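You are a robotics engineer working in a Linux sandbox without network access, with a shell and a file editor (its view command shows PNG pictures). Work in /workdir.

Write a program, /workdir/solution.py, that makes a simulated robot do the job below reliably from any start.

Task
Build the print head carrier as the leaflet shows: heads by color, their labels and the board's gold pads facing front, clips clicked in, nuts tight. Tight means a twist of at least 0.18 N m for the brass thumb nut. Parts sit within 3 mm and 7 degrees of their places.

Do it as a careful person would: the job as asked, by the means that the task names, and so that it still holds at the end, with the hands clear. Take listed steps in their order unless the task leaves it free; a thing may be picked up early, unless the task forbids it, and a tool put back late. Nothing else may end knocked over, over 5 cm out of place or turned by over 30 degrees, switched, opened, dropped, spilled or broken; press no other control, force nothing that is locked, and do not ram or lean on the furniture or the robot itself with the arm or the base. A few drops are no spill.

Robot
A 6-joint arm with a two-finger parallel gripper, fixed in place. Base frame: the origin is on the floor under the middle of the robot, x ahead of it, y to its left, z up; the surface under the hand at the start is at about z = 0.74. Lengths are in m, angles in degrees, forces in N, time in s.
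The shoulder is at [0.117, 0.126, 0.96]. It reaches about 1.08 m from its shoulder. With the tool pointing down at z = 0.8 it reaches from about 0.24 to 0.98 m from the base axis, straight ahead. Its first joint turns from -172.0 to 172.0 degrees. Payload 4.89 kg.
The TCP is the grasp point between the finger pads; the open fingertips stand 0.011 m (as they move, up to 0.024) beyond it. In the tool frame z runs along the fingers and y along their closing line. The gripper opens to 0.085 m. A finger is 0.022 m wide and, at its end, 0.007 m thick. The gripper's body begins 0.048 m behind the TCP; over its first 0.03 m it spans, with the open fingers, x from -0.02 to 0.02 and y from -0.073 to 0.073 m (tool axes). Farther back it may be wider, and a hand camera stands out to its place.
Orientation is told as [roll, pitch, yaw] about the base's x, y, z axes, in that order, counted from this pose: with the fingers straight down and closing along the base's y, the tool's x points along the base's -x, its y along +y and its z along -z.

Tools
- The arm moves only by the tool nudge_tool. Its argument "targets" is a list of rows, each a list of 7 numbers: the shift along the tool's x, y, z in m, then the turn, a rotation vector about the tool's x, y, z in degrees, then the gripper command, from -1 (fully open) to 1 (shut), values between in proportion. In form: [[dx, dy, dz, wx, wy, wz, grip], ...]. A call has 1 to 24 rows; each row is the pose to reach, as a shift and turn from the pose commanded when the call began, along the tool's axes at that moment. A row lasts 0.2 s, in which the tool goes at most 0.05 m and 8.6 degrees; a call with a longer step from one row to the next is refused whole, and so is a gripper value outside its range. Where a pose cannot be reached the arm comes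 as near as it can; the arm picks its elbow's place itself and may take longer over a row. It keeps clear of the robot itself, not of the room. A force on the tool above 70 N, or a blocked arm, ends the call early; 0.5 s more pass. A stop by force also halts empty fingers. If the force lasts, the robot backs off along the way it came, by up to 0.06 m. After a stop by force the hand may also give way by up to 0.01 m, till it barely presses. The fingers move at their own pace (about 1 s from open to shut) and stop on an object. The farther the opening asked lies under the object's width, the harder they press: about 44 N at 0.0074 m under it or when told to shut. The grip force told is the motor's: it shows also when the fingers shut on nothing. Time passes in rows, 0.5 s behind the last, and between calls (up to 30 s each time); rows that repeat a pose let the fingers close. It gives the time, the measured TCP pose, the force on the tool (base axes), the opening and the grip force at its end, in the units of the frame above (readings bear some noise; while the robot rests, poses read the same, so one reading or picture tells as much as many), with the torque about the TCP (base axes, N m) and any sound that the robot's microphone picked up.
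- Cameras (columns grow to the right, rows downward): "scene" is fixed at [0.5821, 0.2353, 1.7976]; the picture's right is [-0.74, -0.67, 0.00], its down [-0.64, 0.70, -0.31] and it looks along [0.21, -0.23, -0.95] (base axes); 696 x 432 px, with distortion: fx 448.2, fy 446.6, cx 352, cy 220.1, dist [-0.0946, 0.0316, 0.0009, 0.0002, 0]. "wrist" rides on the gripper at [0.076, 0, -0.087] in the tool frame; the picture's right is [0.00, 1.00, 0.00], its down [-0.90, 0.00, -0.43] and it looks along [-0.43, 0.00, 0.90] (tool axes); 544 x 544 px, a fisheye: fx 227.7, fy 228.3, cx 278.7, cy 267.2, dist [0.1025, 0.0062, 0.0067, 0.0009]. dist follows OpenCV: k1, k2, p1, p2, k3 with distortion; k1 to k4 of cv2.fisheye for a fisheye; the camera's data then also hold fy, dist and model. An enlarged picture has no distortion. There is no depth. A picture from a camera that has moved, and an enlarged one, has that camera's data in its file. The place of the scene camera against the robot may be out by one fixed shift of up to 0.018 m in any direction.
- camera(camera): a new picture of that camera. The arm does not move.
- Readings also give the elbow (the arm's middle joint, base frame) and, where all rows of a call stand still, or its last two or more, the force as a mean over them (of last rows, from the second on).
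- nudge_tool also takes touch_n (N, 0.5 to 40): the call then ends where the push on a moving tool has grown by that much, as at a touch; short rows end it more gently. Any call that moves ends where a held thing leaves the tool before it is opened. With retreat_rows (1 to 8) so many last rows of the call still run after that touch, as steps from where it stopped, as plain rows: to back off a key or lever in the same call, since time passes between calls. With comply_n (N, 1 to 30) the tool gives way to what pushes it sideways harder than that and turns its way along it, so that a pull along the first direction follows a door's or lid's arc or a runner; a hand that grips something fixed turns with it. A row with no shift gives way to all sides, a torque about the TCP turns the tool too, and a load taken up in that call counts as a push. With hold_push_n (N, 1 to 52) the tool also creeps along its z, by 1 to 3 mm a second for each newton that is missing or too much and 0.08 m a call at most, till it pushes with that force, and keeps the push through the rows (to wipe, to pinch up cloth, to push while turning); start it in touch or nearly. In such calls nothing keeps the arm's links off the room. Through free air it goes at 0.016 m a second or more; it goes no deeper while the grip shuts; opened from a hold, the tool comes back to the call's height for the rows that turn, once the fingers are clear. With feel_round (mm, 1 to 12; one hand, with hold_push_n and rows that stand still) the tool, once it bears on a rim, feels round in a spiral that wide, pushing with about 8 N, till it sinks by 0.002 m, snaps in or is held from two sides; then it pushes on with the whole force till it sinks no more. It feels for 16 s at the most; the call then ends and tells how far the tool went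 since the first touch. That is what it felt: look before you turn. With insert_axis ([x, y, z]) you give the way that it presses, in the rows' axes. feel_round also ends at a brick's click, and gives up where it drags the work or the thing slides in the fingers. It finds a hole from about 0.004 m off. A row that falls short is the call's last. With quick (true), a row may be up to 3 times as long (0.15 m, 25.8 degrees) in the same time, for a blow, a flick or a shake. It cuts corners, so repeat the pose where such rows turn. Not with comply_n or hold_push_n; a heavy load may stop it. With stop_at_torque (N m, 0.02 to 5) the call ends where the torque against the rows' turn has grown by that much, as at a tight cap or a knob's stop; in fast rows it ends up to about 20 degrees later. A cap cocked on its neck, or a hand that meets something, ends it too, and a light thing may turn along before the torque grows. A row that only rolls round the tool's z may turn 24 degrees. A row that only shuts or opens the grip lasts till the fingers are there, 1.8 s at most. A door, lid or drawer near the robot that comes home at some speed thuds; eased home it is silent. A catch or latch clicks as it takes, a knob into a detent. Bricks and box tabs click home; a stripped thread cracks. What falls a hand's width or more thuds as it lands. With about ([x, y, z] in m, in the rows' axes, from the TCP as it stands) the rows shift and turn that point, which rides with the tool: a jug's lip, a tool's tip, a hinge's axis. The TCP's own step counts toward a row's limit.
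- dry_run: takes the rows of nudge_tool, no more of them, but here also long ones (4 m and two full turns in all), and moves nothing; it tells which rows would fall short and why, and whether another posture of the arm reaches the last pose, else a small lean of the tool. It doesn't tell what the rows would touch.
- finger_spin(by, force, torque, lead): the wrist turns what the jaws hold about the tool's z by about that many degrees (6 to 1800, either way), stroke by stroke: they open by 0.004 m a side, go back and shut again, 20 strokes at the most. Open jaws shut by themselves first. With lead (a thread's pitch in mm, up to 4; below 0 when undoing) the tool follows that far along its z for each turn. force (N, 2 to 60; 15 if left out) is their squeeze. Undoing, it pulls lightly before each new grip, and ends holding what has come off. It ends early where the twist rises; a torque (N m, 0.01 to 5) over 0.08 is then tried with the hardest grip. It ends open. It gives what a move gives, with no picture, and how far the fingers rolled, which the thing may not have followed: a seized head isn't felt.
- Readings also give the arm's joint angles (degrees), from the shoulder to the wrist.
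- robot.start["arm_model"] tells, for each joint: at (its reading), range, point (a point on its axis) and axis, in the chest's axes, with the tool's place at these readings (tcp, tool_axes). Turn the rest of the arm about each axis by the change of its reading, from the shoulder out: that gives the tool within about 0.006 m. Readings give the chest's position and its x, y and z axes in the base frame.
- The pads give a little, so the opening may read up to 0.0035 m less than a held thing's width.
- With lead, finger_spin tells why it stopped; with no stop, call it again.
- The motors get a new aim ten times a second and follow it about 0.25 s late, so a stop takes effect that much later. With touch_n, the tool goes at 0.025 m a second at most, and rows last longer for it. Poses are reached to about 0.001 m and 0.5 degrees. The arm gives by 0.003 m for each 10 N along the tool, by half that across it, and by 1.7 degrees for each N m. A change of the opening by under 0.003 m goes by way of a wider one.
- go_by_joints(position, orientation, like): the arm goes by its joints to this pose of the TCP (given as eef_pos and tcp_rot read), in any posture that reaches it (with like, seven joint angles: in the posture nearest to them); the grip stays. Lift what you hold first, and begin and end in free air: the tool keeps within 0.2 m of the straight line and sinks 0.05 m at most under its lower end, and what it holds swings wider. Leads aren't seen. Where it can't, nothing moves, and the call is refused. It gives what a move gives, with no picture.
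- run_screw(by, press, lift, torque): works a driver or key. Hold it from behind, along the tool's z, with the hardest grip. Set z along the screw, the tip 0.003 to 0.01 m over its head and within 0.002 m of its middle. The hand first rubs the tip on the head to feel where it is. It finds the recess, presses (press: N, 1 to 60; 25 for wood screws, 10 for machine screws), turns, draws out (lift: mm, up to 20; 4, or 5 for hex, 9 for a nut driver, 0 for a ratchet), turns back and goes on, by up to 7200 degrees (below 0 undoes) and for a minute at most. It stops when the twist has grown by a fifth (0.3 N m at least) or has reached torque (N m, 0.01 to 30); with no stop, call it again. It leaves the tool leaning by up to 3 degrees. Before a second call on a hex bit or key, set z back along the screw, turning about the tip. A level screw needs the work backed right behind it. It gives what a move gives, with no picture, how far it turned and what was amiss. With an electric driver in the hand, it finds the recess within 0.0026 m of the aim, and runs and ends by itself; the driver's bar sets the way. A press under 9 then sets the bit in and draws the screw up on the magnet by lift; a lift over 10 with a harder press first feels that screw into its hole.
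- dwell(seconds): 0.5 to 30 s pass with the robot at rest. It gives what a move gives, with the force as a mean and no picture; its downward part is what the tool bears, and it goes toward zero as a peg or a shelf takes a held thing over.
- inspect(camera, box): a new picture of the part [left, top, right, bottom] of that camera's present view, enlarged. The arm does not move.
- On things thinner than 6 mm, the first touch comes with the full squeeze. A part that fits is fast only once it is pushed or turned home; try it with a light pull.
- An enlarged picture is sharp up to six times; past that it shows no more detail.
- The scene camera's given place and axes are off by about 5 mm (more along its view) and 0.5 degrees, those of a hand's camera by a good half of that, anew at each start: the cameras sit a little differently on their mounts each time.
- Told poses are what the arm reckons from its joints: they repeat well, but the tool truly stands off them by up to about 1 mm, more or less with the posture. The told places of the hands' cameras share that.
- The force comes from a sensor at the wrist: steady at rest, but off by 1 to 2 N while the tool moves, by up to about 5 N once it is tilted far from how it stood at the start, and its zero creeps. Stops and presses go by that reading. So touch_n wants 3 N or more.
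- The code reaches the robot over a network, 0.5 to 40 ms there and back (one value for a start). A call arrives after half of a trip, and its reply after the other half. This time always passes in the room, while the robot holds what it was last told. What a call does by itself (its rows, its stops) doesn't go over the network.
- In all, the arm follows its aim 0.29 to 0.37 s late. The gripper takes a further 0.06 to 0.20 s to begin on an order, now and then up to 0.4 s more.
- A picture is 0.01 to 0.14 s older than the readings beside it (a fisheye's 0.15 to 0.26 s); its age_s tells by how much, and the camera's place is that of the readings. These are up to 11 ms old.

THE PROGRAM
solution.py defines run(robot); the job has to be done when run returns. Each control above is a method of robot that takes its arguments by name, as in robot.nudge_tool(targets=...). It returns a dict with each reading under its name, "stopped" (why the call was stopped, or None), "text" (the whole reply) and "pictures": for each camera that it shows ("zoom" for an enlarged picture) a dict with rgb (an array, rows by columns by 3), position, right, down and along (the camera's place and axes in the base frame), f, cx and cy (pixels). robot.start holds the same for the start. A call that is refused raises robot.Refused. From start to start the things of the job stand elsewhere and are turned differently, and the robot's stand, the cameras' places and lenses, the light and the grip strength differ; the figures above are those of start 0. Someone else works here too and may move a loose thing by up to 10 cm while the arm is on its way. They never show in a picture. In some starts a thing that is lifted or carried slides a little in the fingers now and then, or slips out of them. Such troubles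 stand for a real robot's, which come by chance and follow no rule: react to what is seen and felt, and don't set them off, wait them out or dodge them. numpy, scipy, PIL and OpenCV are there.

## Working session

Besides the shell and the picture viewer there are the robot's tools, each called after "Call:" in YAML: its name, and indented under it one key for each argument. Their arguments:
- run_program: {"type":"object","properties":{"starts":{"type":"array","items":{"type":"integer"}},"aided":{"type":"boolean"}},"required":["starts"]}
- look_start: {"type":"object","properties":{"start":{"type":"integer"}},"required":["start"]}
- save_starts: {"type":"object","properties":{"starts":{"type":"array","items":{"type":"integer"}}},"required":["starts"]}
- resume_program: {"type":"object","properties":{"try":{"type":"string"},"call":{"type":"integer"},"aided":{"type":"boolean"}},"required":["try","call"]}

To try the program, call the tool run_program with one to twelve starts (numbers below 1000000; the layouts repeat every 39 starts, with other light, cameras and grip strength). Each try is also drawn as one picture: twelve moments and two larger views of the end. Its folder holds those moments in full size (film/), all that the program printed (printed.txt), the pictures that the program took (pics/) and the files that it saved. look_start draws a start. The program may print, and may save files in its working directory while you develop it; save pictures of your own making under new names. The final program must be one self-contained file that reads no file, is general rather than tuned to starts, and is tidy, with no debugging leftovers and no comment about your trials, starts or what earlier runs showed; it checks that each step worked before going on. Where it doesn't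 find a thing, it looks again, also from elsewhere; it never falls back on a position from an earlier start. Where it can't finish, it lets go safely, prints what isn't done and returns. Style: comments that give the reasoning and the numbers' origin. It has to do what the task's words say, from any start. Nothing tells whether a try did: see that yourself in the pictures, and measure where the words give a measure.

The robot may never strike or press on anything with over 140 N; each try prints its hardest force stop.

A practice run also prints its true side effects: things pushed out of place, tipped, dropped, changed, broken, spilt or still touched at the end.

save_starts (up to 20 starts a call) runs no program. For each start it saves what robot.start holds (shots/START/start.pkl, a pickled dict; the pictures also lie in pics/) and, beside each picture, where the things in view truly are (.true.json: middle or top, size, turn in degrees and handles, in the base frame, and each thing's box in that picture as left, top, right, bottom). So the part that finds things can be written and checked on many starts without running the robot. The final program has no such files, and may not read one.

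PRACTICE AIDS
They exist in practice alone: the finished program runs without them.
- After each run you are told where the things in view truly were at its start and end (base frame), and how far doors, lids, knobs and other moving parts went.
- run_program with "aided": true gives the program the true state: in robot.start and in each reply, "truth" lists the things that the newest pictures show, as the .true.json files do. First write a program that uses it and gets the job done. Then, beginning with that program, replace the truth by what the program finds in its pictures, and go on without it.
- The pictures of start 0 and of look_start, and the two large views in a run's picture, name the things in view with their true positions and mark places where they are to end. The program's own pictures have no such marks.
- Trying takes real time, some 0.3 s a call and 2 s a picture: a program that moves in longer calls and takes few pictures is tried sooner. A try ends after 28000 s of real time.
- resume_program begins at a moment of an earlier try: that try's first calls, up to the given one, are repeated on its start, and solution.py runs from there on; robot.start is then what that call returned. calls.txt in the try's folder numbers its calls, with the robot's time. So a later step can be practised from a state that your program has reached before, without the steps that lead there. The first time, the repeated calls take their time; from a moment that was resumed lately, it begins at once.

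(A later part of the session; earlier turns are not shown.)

Call:
run_program:
  starts: [50,52]
  aided: true

```text
start 50: the program ran to its end; ended at 196 s after 89 calls; force stops 0; side effects: none; picture: runs/026_start50/film.png
truly, at the start (base frame, m): rod bearing middle [0.618, 0.243, 0.75], turned 17.0 degrees; rod bearing middle [0.802, 0.26, 0.75], turned -172.0 degrees; oil felt middle [0.629, 0.496, 0.75], turned 71.0 degrees; bearing cover middle [0.575, 0.161, 0.749], turned 170.0 degrees; contact board middle [0.714, 0.354, 0.769], turned -70.0 degrees; brass thumb nut middle [0.596, 0.363, 0.748], turned -103.0 degrees; brass thumb nut middle [0.81, 0.327, 0.748], turned 65.0 degrees; encoder fork middle [0.646, -0.233, 0.753], turned 44.0 degrees; line sensor middle [0.867, -0.234, 0.754], turned 164.0 degrees; cable clamp middle [0.829, -0.218, 0.752], turned 10.0 degrees; belt anchor middle [0.966, -0.139, 0.751], turned 136.0 degrees; black print head middle [0.625, 0.066, 0.772], turned -91.0 degrees; cyan print head middle [0.655, -0.079, 0.772], turned 51.0 degrees; magenta print head middle [0.786, -0.071, 0.772], turned 62.0 degrees; yellow print head middle [0.744, -0.126, 0.772], turned -69.0 degrees; latch bar middle [0.859, -0.38, 0.747], turned -49.0 degrees
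truly, at the end (base frame, m): rod bearing middle [0.618, 0.243, 0.75], turned 17.0 degrees; rod bearing middle [0.802, 0.26, 0.75], turned -172.0 degrees; oil felt middle [0.629, 0.496, 0.75], turned 71.0 degrees; bearing cover middle [0.575, 0.161, 0.749], turned 170.0 degrees; contact board middle [0.751, 0.115, 0.787], turned -90.0 degrees; brass thumb nut middle [0.596, 0.363, 0.748], turned -103.0 degrees; brass thumb nut middle [0.81, 0.327, 0.748], turned 65.0 degrees; encoder fork middle [0.646, -0.233, 0.753], turned 44.0 degrees; line sensor middle [0.867, -0.234, 0.754], turned 164.0 degrees; cable clamp middle [0.829, -0.218, 0.752], turned 10.0 degrees; belt anchor middle [0.966, -0.139, 0.751], turned 136.0 degrees; black print head middle [0.625, 0.066, 0.772], turned -91.0 degrees; cyan print head middle [0.655, -0.079, 0.772], turned 51.0 degrees; magenta print head middle [0.786, -0.071, 0.772], turned 62.0 degrees; yellow print head middle [0.744, -0.126, 0.772], turned -69.0 degrees; latch bar middle [0.859, -0.38, 0.747], turned -49.0 degrees

start 52: the program ran to its end; ended at 189 s after 89 calls; force stops 0; side effects: none; picture: runs/026_start52/film.png
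truly, at the start (base frame, m): rod bearing middle [0.737, 0.172, 0.75], turned -164.0 degrees; rod bearing middle [0.93, 0.425, 0.75], turned 31.0 degrees; oil felt middle [0.717, 0.531, 0.75], turned 128.0 degrees; bearing cover middle [0.744, 0.365, 0.749], turned 80.0 degrees; contact board middle [0.836, 0.359, 0.769], turned -68.0 degrees; brass thumb nut middle [0.712, 0.473, 0.748], turned -116.0 degrees; brass thumb nut middle [0.769, 0.509, 0.748], turned -73.0 degrees; encoder fork middle [0.765, -0.089, 0.753], turned -111.0 degrees; line sensor middle [0.718, -0.232, 0.754], turned -74.0 degrees; cable clamp middle [0.815, -0.061, 0.752], turned -15.0 degrees; belt anchor middle [0.603, -0.084, 0.751], turned -114.0 degrees; black print head middle [0.87, -0.077, 0.772], turned 91.0 degrees; cyan print head middle [0.71, -0.113, 0.772], turned -110.0 degrees; magenta print head middle [0.683, -0.159, 0.772], turned -85.0 degrees; yellow print head middle [0.863, -0.201, 0.772], turned -105.0 degrees; latch bar middle [0.968, -0.093, 0.747], turned 41.0 degrees
truly, at the end (base frame, m): rod bearing middle [0.737, 0.172, 0.75], turned -164.0 degrees; rod bearing middle [0.93, 0.425, 0.75], turned 31.0 degrees; oil felt middle [0.717, 0.531, 0.75], turned 128.0 degrees; bearing cover middle [0.744, 0.365, 0.749], turned 80.0 degrees; contact board middle [0.851, 0.115, 0.787], turned -90.0 degrees; brass thumb nut middle [0.712, 0.473, 0.748], turned -116.0 degrees; brass thumb nut middle [0.769, 0.509, 0.748], turned -73.0 degrees; encoder fork middle [0.765, -0.089, 0.753], turned -111.0 degrees; line sensor middle [0.718, -0.232, 0.754], turned -74.0 degrees; cable clamp middle [0.815, -0.061, 0.752], turned -15.0 degrees; belt anchor middle [0.603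, -0.084, 0.751], turned -114.0 degrees; black print head middle [0.87, -0.077, 0.772], turned 91.0 degrees; cyan print head middle [0.71, -0.113, 0.772], turned -110.0 degrees; magenta print head middle [0.683, -0.159, 0.772], turned -85.0 degrees; yellow print head middle [0.863, -0.201, 0.772], turned -105.0 degrees; latch bar middle [0.968, -0.093, 0.747], turned 41.0 degrees
```

```bash
cd /workdir; for s in 50 52; do grep -v -E "bias|^ \[|pic |=====" runs/026_start$s/dbg.txt | cut -c1-150 | sed -n 9,32p; echo; done
```

```text
 139 LOST contact board [449.42 332.99 925.62] thud
 142 SETBACK the contact board slipped out of the fingers
 161 examine contact board [[0.86 1 [ 0.64 0.46 0. -179.99 90. ]]]
 162 oriented [[1 0.86 -0.40] [1 0.86 -0.11] [1 0.86 -0.40] [1 0.86 -0.40]]
 172 examine contact board [[0.86 1 [ 0.55 0.33 0. 179.93 90. ]]]
 172 oriented [[1 0.86 -0.40] [1 0.86 -0.02] [1 0.86 -0.39] [1 0.86 -0.40]]
 172 restage 9.09 60.00 [729. 115.29 799.8 ] 1 1 [-0. 0. -1.]
 190 felt bench [ 0.4 -0.04 -3.47] [ 0.4 -0.2 1.5]
 192 gripped 46.00 46.10 11.20 [ 0.08 -0.7 0.67 0. 0. 0.13] [-1.6 -1. 5.6]
 194 in hand A [-0.34 -0.01 -0.27 -0.02 0.11 0.11] 1.00
 215 set down [ 0.67 0.15 0.62 -0.02 -0.19 0.14] [ 0.2 -1. 0.8] stopped in row 8: the force on the tool changed by as much as was asked; the commanded
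 219 direct 1.52 54.88
 238 gripped 2.00 2.30 27.80 [ 0.35 0.5 0.33 -0.4 -0.03 0.01] [ 0.7 -1.1 3.5]
 251 in hand B [-1.18 -0.07 1.51 -0.22 0.82 0.18] 0.95
 263 seat [-0.2 -0.18 0.26] 0.85 told-aim [ 0.26 -0.59 0.28 -0.13 -0.17 -0.23]
 277 down 0 0 off [-0.15 -0.1 0.22] F [ 0. -1.4 0.5] [0.20 -0.01 -0.01] 2.30 stopped in row 14: the force on the tool changed by as much as was asked;

 140 LOST contact board [597.61 346.21 924.84] thud
 142 SETBACK the contact board slipped out of the fingers
 158 examine contact board [[0.86 1 [ 0.33 0.41 0. -179.7 90. ]]]
 158 oriented [[1 0.86 -0.40] [1 0.86 -0.08] [1 0.86 -0.39] [1 0.86 -0.40]]
 167 examine contact board [[0.87 1 [ 0.31 0.17 0. -179.69 90. ]]]
 167 oriented [[1 0.87 -0.40] [1 0.87 -0.06] [1 0.87 -0.39] [1 0.87 -0.40]]
 167 restage 9.09 60.00 [829.07 114.67 799.8 ] 1 1 [ 0. 0. -1.]
 181 felt bench [ 0.31 -0.06 -3.76] [-0.2 -0.5 1. ]
 182 gripped 46.00 46.00 14.80 [-0.14 0.51 0.96 0. 0. 0.11] [-0.7 -0.8 5.7]
 185 in hand A [-0.26 -0.03 -0.03 -0.02 -0.05 0.01] 1.00
 210 set down [-0.57 -0.29 0.66 -0.22 -0.05 -0.31] [ 0.4 -0.2 1.6] stopped in row 9: the force on the tool changed by as much as was asked; the comman
 215 direct 1.52 54.88
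 226 gripped 2.00 2.40 22.10 [ 0.13 -0.11 0.4 -0.1 -0.08 0.26] [ 0.6 -0.4 2.9]
 239 in hand B [-0.62 0.04 1.45 -0.23 -0.33 0.11] 1.00
 250 seat [-0.1 -0.09 0.32] 0.97 told-aim [-0.19 0.08 -0.53 0.14 0.03 -0. ]
 267 down 0 0 off [ 0.23 0.03 -0.56] F [-1.8 -0.2 5.9] [0.07 0.10 -0.06] 2.40 None 
```

```bash
cd /workdir; ls; ls src dev; wc -l src/*; cat dev/build.sh; cat dev/drop2.py; cat dev/hooks.py
```

```text
__pycache__
dev
pics
runs
shots
solution.py
src
start0
dev:
a1.py
a2.py
a3.py
a4.py
b1.py
b2.py
b3.py
b4.py
b5.py
b6.py
b7.py
b8.py
b9.py
ba0.pkl
ba0.py
build.sh
c1.py
c2.py
c3.py
cal14.pkl
carriers.pkl
cfit.pkl
cfit.py
cfit2.pkl
cfit2.py
cfit3.pkl
cfit3.py
col.pkl
col.py
d1.py
d2.py
d3.py
d4.py
d5.py
d6.py
d7.py
d8.py
d9.py
data.py
det.py
drop1.py
drop2.py
e1.py
e2.py
e3.py
e4.py
e5.py
e6.py
e7.py
fallen.py
hooks.py
hv.py
k1.py
k14.pkl
k2.py
k21.pkl
k3.py
layout.py
lib0.py
load.py
m.png
m0.png
m1.png
m2.png
mont.py
orth.py
ortho.py
p1.py
p2.py
p3.py
pfit.py
quick.py
recal.py
recal14.py
show.sh
src_014
svm.py
t1.py
t2.py
t3.py
t4.py
t5.py
tab.py
tri.py
x.py

src:
10_geometry.py
20_things.py
30_arm.py
40_sight.py
45_eye.py
50_spot.py
60_bench.py
70_job.py
  241 src/10_geometry.py
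  187 src/20_things.py
  160 src/30_arm.py
  172 src/40_sight.py
   37 src/45_eye.py
  321 src/50_spot.py
  357 src/60_bench.py
  433 src/70_job.py
 1908 total
#!/bin/bash
# build.sh dev | final
cd /workdir
if [ "$1" = final ]; then cat src/*.py | grep -v '#DBG' > solution.py; else cat src/*.py dev/hooks.py $2 > solution.py; fi
python3 -m py_compile solution.py && wc -l solution.py
FLAT = True
# experiment: let go of each part once (where: 'bench' = on the way, 'seat' = above its seat), to practise the recovery
_rng = np.random.default_rng(int(time.time()*1000) % 100000)
_insert, _dropped = Job.insert, set()
def _ins(self, seat, goal, offsets):
    where = DROP(seat)
    if seat not in _dropped and where:
        _dropped.add(seat); load = self.load
        high = self.plan.way_up(goal @ inv(load.held), load.hanging, seat.entry + 4)[1]
        if where == 'bench': high = self.plan.backdrop(high, load)
        if where == 'free':
            f = self.plan.free_frames(BOARD.rests[1], self.hand.aim[:3, 3], self.bench.obstacles())[0]
            high = shift(*(f[:2, 3] - self.hand.aim[:2, 3]), 0) @ self.hand.aim
        self.travel(shift(*_rng.uniform(-15, 15, 2), 0) @ high)
        if seat.kind is BOARD and FLAT: self.hand.go(self.hand.aim @ turn(X, _rng.choice([-1, 1]) * 25) @ turn(Z, _rng.uniform(-40, 40)))
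        self.hand.set_grip(load.width + 10); self.hand.set_grip(0)
        self.check_hold()
    return _insert(self, seat, goal, offsets)
Job.insert = _ins
_fit0 = Job.fit
Job.fit = lambda self, seat: _fit0(self, seat) if ONLY is None or SEATS.index(seat) in ONLY else None
ONLY = None
print = lambda *a: 0


import pickle, time, re
np.set_printoptions(precision=2, suppress=True, linewidth=250, legacy="1.25")
_LOG, _OUT, _T0 = [], open("dbg.txt", "w"), time.time()
def _fmt(a):
    if isinstance(a, (float, np.floating)): return f"{a:.2f}"
    if isinstance(a, (list, tuple)): return "[" + " ".join(_fmt(x) for x in a) + "]"
    return re.sub(r" +", " ", str(a))
def dbg(*a):
    _OUT.write(f"{time.time()-_T0:4.0f} " + " ".join(_fmt(x) for x in a) + "\n"); _OUT.flush()
def keep(tag, v, **kw):
    _LOG.append(tag); dbg("  pic", len(_LOG) - 1, tag) if tag not in ("cal", "survey") else 0
    with open("views.pkl", "ab") as f:
        pickle.dump(dict(tag=tag, png=cv2.imencode(".png", v.rgb)[1], f=v.focal, c=v.centre, told=v.told, camera=v.camera, tool=v.tool, opening=v.opening, **kw), f)
def said(r):
    return {k: v for k, v in r.items() if k not in ("t", "eef_pos", "tcp_rot", "contact_force", "torque", "opening", "grasp_force", "joint angles", "elbow", "chest position", "chest axes", "stopped", "text", "pictures", "truth", "arm_model") and v}
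_TRUTH = [[]]
def against_truth(job, p):
    c = [t for t in _TRUTH[0] if t["name"] == p.kind.name]
    if not c: return ""
    t = min(c, key=lambda t: norm(1000 * np.array(t["centre"]) - p.middle))
    return np.r_[p.middle - 1000 * np.array(t["centre"]), (heading(p.frame) - t["yaw"] + 180) % 360 - 180, t["tilt"]]
class _Spy:
    def __init__(s, robot): s.r, s.start, s.Refused, s.n = robot, robot.start, robot.Refused, 0
    def __getattr__(s, name):
        def call(**kw):
            r = getattr(s.r, name)(**kw); s.n += 1
            if r.get("truth") and r.get("pictures"): _TRUTH[0] = r["truth"]
            return r
        return call
_run = run
def run(robot):
    import traceback
    try: _run(_Spy(robot))
    except Exception: dbg("CRASH", traceback.format_exc())
VERB = False
```

```bash
cd /workdir; cat src/10_geometry.py src/20_things.py
```

```text
import itertools
from functools import cached_property
from operator import itemgetter

import cv2
import numpy as np
from scipy.ndimage import gaussian_filter1d, map_coordinates
from scipy.spatial.transform import Rotation

# ---------------------------------------------------------------------------
# Geometry. Lengths are in mm, angles in degrees, poses are 4 x 4 matrices.
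# ---------------------------------------------------------------------------

X, Y, Z = np.eye(3)
TABLE = 740.0  # height of the bench top, from the task


def pose(axes=np.eye(3), place=(0, 0, 0)):
    result = np.eye(4)
    result[:3, :3], result[:3, 3] = axes, place
    return result


def shift(*place):
    return pose(place=np.ravel(place))


def turn(axis, angle):
    return pose(Rotation.from_rotvec(axis * float(angle), degrees=True).as_matrix())


def twist(six):
    """The pose given by a shift and a rotation vector."""
    return pose(Rotation.from_rotvec(six[3:], degrees=True).as_matrix(), six[:3])


def untwist(frame):
    return np.r_[frame[:3, 3], Rotation.from_matrix(frame[:3, :3]).as_rotvec(degrees=True)]


def inv(frame):
    return pose(frame[:3, :3].T, -frame[:3, :3].T @ frame[:3, 3])


def moved(frame, points):
    return np.asarray(points, float) @ frame[:3, :3].T + frame[:3, 3]


def norm(vector):
    return np.linalg.norm(vector, axis=-1)


def unit(vector):
    return vector / np.maximum(norm(vector), 1e-9)[..., None]


def apart(a, b):
    """Distance and angle between two poses."""
    six = untwist(inv(a) @ b)
    return norm(six[:3]), norm(six[3:])


def heading(frame):
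    return np.degrees(np.arctan2(frame[1, 0], frame[0, 0]))


def on_table(x, y, yaw):
    return shift(x, y, TABLE) @ turn(Z, yaw)


def corners(box):
    """The corners of a box given as (x0, x1, y0, y1, z0, z1)."""
    return np.array(list(itertools.product(box[0:2], box[2:4], box[4:6])), float)


class Solid:
    """A set of boxes in space, for tests of room and of sight."""

    def __init__(self, middle, axes, half):
        self.middle, self.axes, self.half = middle, axes, half

    @staticmethod
    def of(boxes, frame=np.eye(4)):
        boxes = np.array(boxes, float).reshape(-1, 3, 2)
        return Solid(moved(frame, boxes.mean(2)), np.tile(frame[:3, :3], (len(boxes), 1, 1)),
                     abs(boxes[:, :, 1] - boxes[:, :, 0]) / 2)

    @staticmethod
    def join(solids):
        solids = [Solid.of([])] + list(solids)
        return Solid(*(np.concatenate([getattr(s, key) for s in solids])
                       for key in ("middle", "axes", "half")))

    def gap(self, other, most=30.0):
        """Room between two solids by separating axes, up to `most`; below 0 they overlap."""
        offset = other.middle[None] - self.middle[:, None]
        i, j = np.nonzero(norm(offset) - norm(self.half)[:, None] - norm(other.half)[None] < most)
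        if not len(i):
            return most
        a, b = self.axes[i].transpose(0, 2, 1), other.axes[j].transpose(0, 2, 1)
        ways = np.concatenate([a, b, np.cross(a[:, :, None], b[:, None]).reshape(-1, 9, 3)], 1)
        ways = unit(np.where(norm(ways)[..., None] > 1e-3, ways, a[:, :1]))
        room = (abs(ways @ offset[i, j][..., None])
                - abs(ways @ self.axes[i]) @ self.half[i][..., None]
                - abs(ways @ other.axes[j]) @ other.half[j][..., None])
        return min(most, room.max(1).min())

    def beneath(self, points, radius):
        """Which points have a box within `radius` of the plumb line through them."""
        offset = (points[:, None] - self.middle) * [1, 1, 0]
        outside = abs(np.einsum("pbi,bij->pbj", offset, self.axes)) - self.half
        return norm(np.maximum(outside, 0)).min(1) < radius

    def seen_in(self, frame):
        """The same boxes in the axes of a frame."""
        return Solid(moved(inv(frame), self.middle), frame[:3, :3].T @ self.axes, self.half)

    def holds(self, points, margin=0.0):
        inside = np.zeros(len(points), bool)
        for middle, axes, half in zip(self.middle, self.axes, self.half):
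            inside |= (abs((points - middle) @ axes) < half + margin).all(1)
        return inside

    def lowest(self):
        return (self.middle[:, 2] - (abs(self.axes[:, 2]) * self.half).sum(1)).min()

    def hides(self, eye, points, margin=0.3):
        """Which points are hidden from the eye; the margin keeps a box off its own edges."""
        hidden = np.zeros(len(points), bool)
        for middle, axes, half in zip(self.middle, self.axes, self.half - margin):
            start = (points - middle) @ axes
            way = (eye - points) @ axes + 1e-9
            low, high = (-half - start) / way, (half - start) / way
            enter, leave = np.minimum(low, high).max(1), np.maximum(low, high).min(1)
            hidden |= (enter < leave) & (leave > 0) & (enter < 1)
        return hidden


class Shape:
    """A rigid thing: boxes that take up room, and short pieces of edge that show in pictures."""

    def __init__(self, piece=4.0):
        self.piece, self.boxes, self.rows = piece, [], []

    @staticmethod
    def of(boxes):
        shape = Shape()
        shape.boxes = list(boxes)
        return shape.done()

    def line(self, a, b, face, other=None, radius=0.0):
        """An edge between two faces with these normals, or a marking on one face."""
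        a, b = np.array(a, float), np.array(b, float)
        trim = min(radius + 0.7, norm(b - a) / 4) / norm(b - a)  # corners blur: leave them out
        cuts = np.linspace(trim, 1 - trim, 1 + max(1, round(norm(b - a) / self.piece)))
        for s, t in zip(cuts, cuts[1:]):
            self.rows.append(np.r_[a + s * (b - a), a + t * (b - a), face,
                                   face if other is None else other, radius])
        return self

    def ring(self, points, face):
        for a, b in zip(points, np.roll(points, -1, 0)):
            self.line(a, b, face)
        return self

    def circle(self, middle, axis, radius, rim=False):
        """A hole's mouth or, with `rim`, the end of a cylinder."""
        across = np.roll(axis, 1)
        angles = np.linspace(0, 2 * np.pi, 25 if rim else 11)
        out = np.outer(np.cos(angles), across) + np.outer(np.sin(angles), np.cross(axis, across))
        ends = middle + out * radius / np.cos(angles[1] / 2) ** (2 / 3)  # chords straddle the arc
        for k in range(len(angles) - 1):
            side = unit(out[k] + out[k + 1]) if rim else axis
            self.rows.append(np.r_[ends[k], ends[k + 1], axis, side, 0])
        return self

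    def drum(self, radius, low, high):
        """An upright cylinder."""
        out = [turn(Z, angle)[:3, 0] for angle in np.arange(0, 360, 15)]
        for a, b in zip(out, np.roll(out, 1, 0)):
            self.line(*(radius * unit(a + b) + z * Z for z in (low, high)), a, b)
        return self.circle(low * Z, -Z, radius, rim=True).circle(high * Z, Z, radius, rim=True)

    def block(self, *box):
        self.boxes.append(box)
        return self

    def box(self, *box, radius=0.6, foot=True):
        """A box with rounded edges; without `foot` its lower edges don't show."""
        limits = np.sort(np.reshape(box, (3, 2)), axis=1)
        for along, (s, t) in itertools.product(range(3), itertools.product((0, 1), repeat=2)):
            i, j = (along + 1) % 3, (along + 2) % 3
            ends = np.zeros((2, 3))
            ends[:, along], ends[:, i], ends[:, j] = limits[along], limits[i, s], limits[j, t]
            if foot or ends[:, 2].max() > limits[2, 0]:
                self.line(*ends, np.eye(3)[i] * (2 * s - 1), np.eye(3)[j] * (2 * t - 1), radius)
        return self.block(*limits.ravel())

    def done(self):
        self.rows, self.solid = np.array(self.rows), Solid.of(self.boxes)
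        self.points = np.concatenate([corners(box) for box in self.boxes])
        self.low, self.high = self.points.min(0), self.points.max(0)
        self.size, self.middle = self.high - self.low, (self.high + self.low) / 2
        return self

    def at(self, frame):
        return Solid.of(self.boxes, frame)

    @cached_property
    def skin(self):
        """Points all over the surface, about the middle, and their normals times their areas."""
        rows = []
        for (k, box), axis, side in itertools.product(enumerate(self.boxes), range(3), (0, 1)):
            limits, normal = np.reshape(box, (3, 2)), np.eye(3)[axis] * (2 * side - 1)
            cuts = [np.linspace(a, b, 2 * int(np.clip((b - a) / 4, 1, 8)) + 1)[1::2] for a, b in limits]
            cuts[axis] = [limits[axis, side]]
            face = np.array(list(itertools.product(*cuts)))
            area = np.prod(np.delete(np.ptp(limits, axis=1), axis)) / len(face)
            buried = self.solid.holds(face + 0.1 * normal) | Solid.of(self.boxes[:k]).holds(face, 0.1)
            rows += [(point - self.middle, area * normal) for point in face[~buried]]
        return np.swapaxes(rows, 0, 1)

    def seen_from(self, eye):
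        """The ends of the edge pieces that face the eye, and which of them are outline.

        A rounded edge shows as outline where the line of sight grazes it, else at its middle.
        """
        ends, first, second, radius = np.split(self.rows, [6, 9, 12], axis=1)
        ends = ends.reshape(-1, 2, 3)
        sight = unit(eye - ends.mean(1))
        facing = np.c_[(sight * first).sum(1), (sight * second).sum(1)]
        outline = (facing.max(1) > 0) & (facing.min(1) <= 0)
        graze = unit(np.cross(ends[:, 1] - ends[:, 0], sight))
        graze *= np.sign((graze * (first + second)).sum(1))[:, None]
        out = np.where(outline[:, None], graze, unit(first + second))
        smooth = abs((first * second).sum(1) - 0.95) < 0.04  # a drum's side shows only as outline
        shown = (facing.max(1) > 0.05) & (outline | ~smooth) & ~self.solid.hides(eye, ends.mean(1))
        ends = ends + (radius * (out - first - second))[:, None]
        return ends[shown], outline[shown]


# ---------------------------------------------------------------------------
# The carrier and its parts, as measured in close-up pictures.
# Carrier frame: x to the right seen from the front, y to the back, z up from the bench.
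# Part frame: the origin is the middle of the underside; the axes are the carrier's once fitted.
# ---------------------------------------------------------------------------

DECK, RIM, BAY_RIM, BLOCK_TOP, STUD_TIP, POST_TOP, PIN_TIP = 24, 32.6, 57.8, 44, 57, 88, 97
PLAY = 0.35  # between a part and each wall of its pocket
PATCHES = {"black": -36, "cyan": -12, "magenta": 12, "yellow": 36}  # x of each head's bay
PATCH_Y, PATCH_Z = -59.6, 44.1  # the colour patches on the bays' front wall


def centred(x, y, low, high, at=(0, 0)):
    return at[0] - x / 2, at[0] + x / 2, at[1] - y / 2, at[1] + y / 2, low, high


def rectangle(box):
    """The corners, in turn, of a box that is flat along one axis."""
    points = np.unique(corners(box), axis=0)
    return points[[0, 1, 3, 2]]


class Rest:
    """A way for a part to rest: its pose on the bench at yaw 0, and how it then looks."""

    def __init__(self, frame, shape, colours):
        self.frame, self.shape, self.colours = frame, shape, colours
        self.tipped = round(1 - frame[2, 2])  # 0 upright, 1 lying, 2 upside down


class Kind:
    """What is known about one kind of part.

    hold: the box that the pads squeeze.
    tips: how high the fingertips stay over its underside when it is fitted, and on the bench.
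    turns: the turns about z after which it looks and fits the same.
    marks: the edges of what tells its sides apart.
    """

    def __init__(self, name, colour, shape, hold, tips, turns=(0, 180), marks=None):
        self.name, self.colour, self.shape, self.hold = name, colour, shape.done(), hold
        self.tips, self.turns, self.marks = tips, turns, marks and marks.block(*hold).done()
        self.rests = [Rest(np.eye(4), shape, (colour,))]  # upright first, then as it may land
        for tip in (turn(X, 90), turn(X, -90), turn(Y, 90), turn(Y, -90), turn(X, 180)):
            *base, height = abs(moved(tip, shape.size))
            known = any(moved(rest.frame @ turn(Z, yaw), tip[2, :3])[2] - rest.frame[2, 3] > 0.99
                        for rest in self.rests for yaw in turns)
            if height < 3.5 * min(base) and not known:
                self.rests.append(Rest(shift(0, 0, height / 2) @ tip @ shift(-shape.middle), shape, (colour,)))

    def alike(self, a, b):
        """Whether two poses face the same way, as far as this kind's symmetry goes."""
        return any(apart(a @ turn(Z, yaw), b)[1] < 20 for yaw in self.turns)


def bored_block(name, colour, length, radius):
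    """A bearing or the felt: 20 by 20, with the rod's bore above its middle."""
    body = centred(length, 20, 0, 20)
    shape, marks = Shape(3).box(*body, radius=radius), Shape()
    for edges, s in itertools.product((shape, marks), (1, -1)):
        edges.circle(np.array([s * length / 2, 0, 13.5]), s * X, 4.35)
    return Kind(name, colour, shape, body, (10.5, 3), marks=marks)


def pronged_clip(name, colour, x, y, shoulder, top, prong):
    shape = Shape(3).box(*centred(x, y, 0, shoulder), radius=0.8)
    for s in (1, -1):
        shape.box(*centred(x, prong, shoulder, top, (0, s * (y - prong) / 2)), radius=0.8, foot=False)
    return Kind(name, colour, shape, centred(x, y, 0, top), (10.5, 3))


def holed(shape, pitch, radius, top):
    for x in {pitch / 2, -pitch / 2}:
        shape.circle(np.array([x, 0, top]), Z, radius).circle(x * X, -Z, radius)
    return shape


def patches(*boxes):
    """The borders of flat patches, each on the side of a part that it faces."""
    shape = Shape()
    for box in boxes:
        points = rectangle(box)
        shape.ring(points, (np.ptp(points, axis=0) == 0) * np.sign(points[0]))
    return shape


def print_head(colour):
    body = centred(20, 44, 0, 64)
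    label, contacts = centred(16, 0, 34, 61, (0, -22.2)), centred(14, 0, 12, 38, (0, 22.1))
    # Its fingertips stay above the board, which stands right behind the heads.
    return Kind(colour + " print head", colour, Shape(5).box(*body, radius=0.8), body, (48, 30), (0,),
                patches(label, contacts))


BEARING = bored_block("rod bearing", "bronze", 18, 0.9)
FELT = bored_block("oil felt", "felt", 14, 1.2)
COVER = Kind("bearing cover", "white",
             holed(Shape(6).box(*centred(132, 28, 0, 6), radius=0.5)
                   .box(*centred(56, 16, 6, 18), radius=1, foot=False), 108, 3.5, 6),
             centred(56, 16, 6, 18), (7.5, 7.5))
# A knurled drum on a hub; three crossed boxes stand in for the room that it takes up.
NUT = Kind("brass thumb nut", "brass",
           holed(Shape(3).drum(12.8, 5.8, 16).block(*centred(24, 9, 6, 16)).block(*centred(9, 24, 6, 16))
                 .block(*centred(18, 18, 6, 16)).block(*centred(10, 10, 0, 6)), 0, 3.25, 16),
           centred(25.6, 25.6, 6, 16), (7, 3), tuple(range(0, 360, 30)), Shape().circle(0 * Z, -Z, 5))
ANCHOR = Kind("belt anchor", "orange", Shape(3).box(*centred(32, 12, 0, 21)), centred(32, 12, 0, 21), (10.5, 3),
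              marks=patches(*(centred(1.6, 8, 21.8, 21.8, (3.2 * k, 0)) for k in range(-3, 4))))  # ribs
CLAMP = pronged_clip("cable clamp", "teal", 14, 30, 18, 24, 4)
FORK = pronged_clip("encoder fork", "purple", 16, 22, 17, 27, 8)
SENSOR = Kind("line sensor", "red",
              Shape(3).box(*centred(14, 14, 0, 24), radius=0.8).block(*centred(6, 6, 24, 27.5)),
              centred(14, 14, 0, 24), (10.5, 3), (0, 90, 180, 270), Shape().circle(24 * Z, Z, 5))  # its lens
BOARD = Kind("contact board", "green", Shape(5).box(*centred(96, 2, 0, 46), radius=0.3),
             centred(96, 2, 0, 46), (33, 30), (0,),
             patches(*(centred(4, 0, z - 2.5, z + 2.5, (x + dx, -1.2))  # pads in front, chips behind
                       for x in PATCHES.values() for dx in (-3.5, 3.5) for z in (25, 33)),
                     *(centred(14, 0, 31, 41, (x, 2.5)) for x in (-22, 22))))
HEADS = [print_head(colour) for colour in PATCHES]
LATCH = Kind("latch bar", "black", holed(Shape(6).box(*centred(132, 18, 0, 15), radius=0.6), 116, 3.6, 15),
             centred(132, 18, 0, 15), (3, 3))
del LATCH.rests[-1]  # it is the same either way up
# The board's wooden stand, in the frame of the board that stands in it.
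STAND = Shape.of([centred(70, 44, -6, 0)] + [centred(70, 12, 0, 12, (0, y)) for y in (-7.5, 7.5)])
IN_STAND = Rest(shift(0, 0, 6), Shape(5).box(*BOARD.hold, radius=0.3).box(*STAND.boxes[0], radius=1)
                .box(*centred(70, 27, 0, 12), radius=1, foot=False).done(), ("green", "wood"))


class Seat:
    """Where a part belongs, how far over that it first meets its guide, and whether it clicks."""

    def __init__(self, kind, x, y, z=DECK, mouth=RIM, clicks=False, bias=0.0):
        self.kind, self.frame, self.entry, self.clicks = kind, shift(x, y, z), mouth - z, clicks
        self.bias = bias


# In the leaflet's order.
SEATS = ([Seat(BEARING, -28, 24), Seat(FELT, 0, 24), Seat(BEARING, 28, 24),
          Seat(COVER, 0, 24, BLOCK_TOP, STUD_TIP)]
         + [Seat(NUT, x, 24, BLOCK_TOP + 6, STUD_TIP) for x in (-54, 54)]
         + [Seat(ANCHOR, 0, 64, clicks=True), Seat(CLAMP, 86, -14, clicks=True),
            Seat(SENSOR, -86, -52, clicks=True), Seat(FORK, -86, -8, clicks=True),
            Seat(BOARD, 0, -7, mouth=56)]
         + [Seat(kind, PATCHES[kind.colour], -34, mouth=BAY_RIM, clicks=True, bias=-0.7) for kind in HEADS]
         + [Seat(LATCH, 0, -34, POST_TOP, PIN_TIP, clicks=True)])


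def carrier_shape(fine):
    """The carrier. Its rims have edges only 1.5 mm apart, so a first, rough fit leaves them out."""
    shape = Shape(7).box(*centred(229.4, 167.4, 0, 6), radius=1)
    for box in ((-100, 100, -64, 6), (-66, 66, 6, 42), (-22, 22, 42, 76)):
        shape.ring(rectangle((*box, DECK, DECK)), Z).block(*box, DECK - 4, DECK)
    shape.ring(rectangle((-40, 40, -81, -69, 6, 6)), Z)  # the label
    for x in PATCHES.values():
        shape.ring(rectangle(centred(18, 0, PATCH_Z - 8.2, PATCH_Z + 8.2, (x, PATCH_Y))), -Y)
    for s in (1, -1):
        shape.box(*centred(10, 14, DECK, POST_TOP, (58 * s, -34)), radius=0.8, foot=False)
        shape.box(*centred(14, 20, DECK, BLOCK_TOP, (54 * s, 24)), radius=0.8, foot=False)
        shape.block(*centred(6, 6, POST_TOP, PIN_TIP, (58 * s, -34)))
        shape.block(*centred(6, 6, BLOCK_TOP, STUD_TIP, (54 * s, 24)))
        shape.block(*centred(10, 3, DECK, 44, (68 * s, -34)))  # the post's rib
        shape.block(*centred(9, 10.2, DECK, 56, (47 * s, -7)))  # the board's guide
    shape.block(-51, 51, -59.3, -56.4, DECK, BAY_RIM).block(-49, 49, -11.6, -9, DECK, RIM - 1)
    for x in range(-48, 49, 24):
        shape.block(*centred(3.3, 44.7, DECK, BAY_RIM - 1, (x, -34)))
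    for seat in SEATS:
        if seat.entry == RIM - DECK:
            (x, y), at = seat.kind.shape.size[:2] + 2 * PLAY, seat.frame[:2, 3]
            for s in (1, -1):  # walls 3 mm thick, chamfered by 1.4 mm inside
                shape.block(*centred(3, y + 6, DECK, RIM - 0.5, at + [s * (x + 3) / 2, 0]))
                shape.block(*centred(x + 6, 3, DECK, RIM - 0.5, at + [0, s * (y + 3) / 2]))
            for grown, z in ((6, RIM), (2.8, RIM), (0, RIM - 1.4)) if fine else ():
                shape.ring(rectangle(centred(x + grown, y + grown, z, z, at)), Z)
    return shape.done()


ROUGH_CARRIER, CARRIER = carrier_shape(False), carrier_shape(True)


# The leaflet leans back by 35 degrees or more; it is given 30, and 15 mm to spare at each side.
LEAFLET_WIDTH = 432
LEAFLET = Shape().block(-231, 231, -3, 30, -10, 310).block(-231, 231, 20, 140, 0, 100).done()
LEAFLET_LEAN = turn(X, -30)
# The carrier is screwed to the middle of the bench, which has a wall along its right edge.
BENCH = (-610, 610, -400, 420)
WALL = (BENCH[1] - 10, 900, -900, 900, -100, 1200)
```

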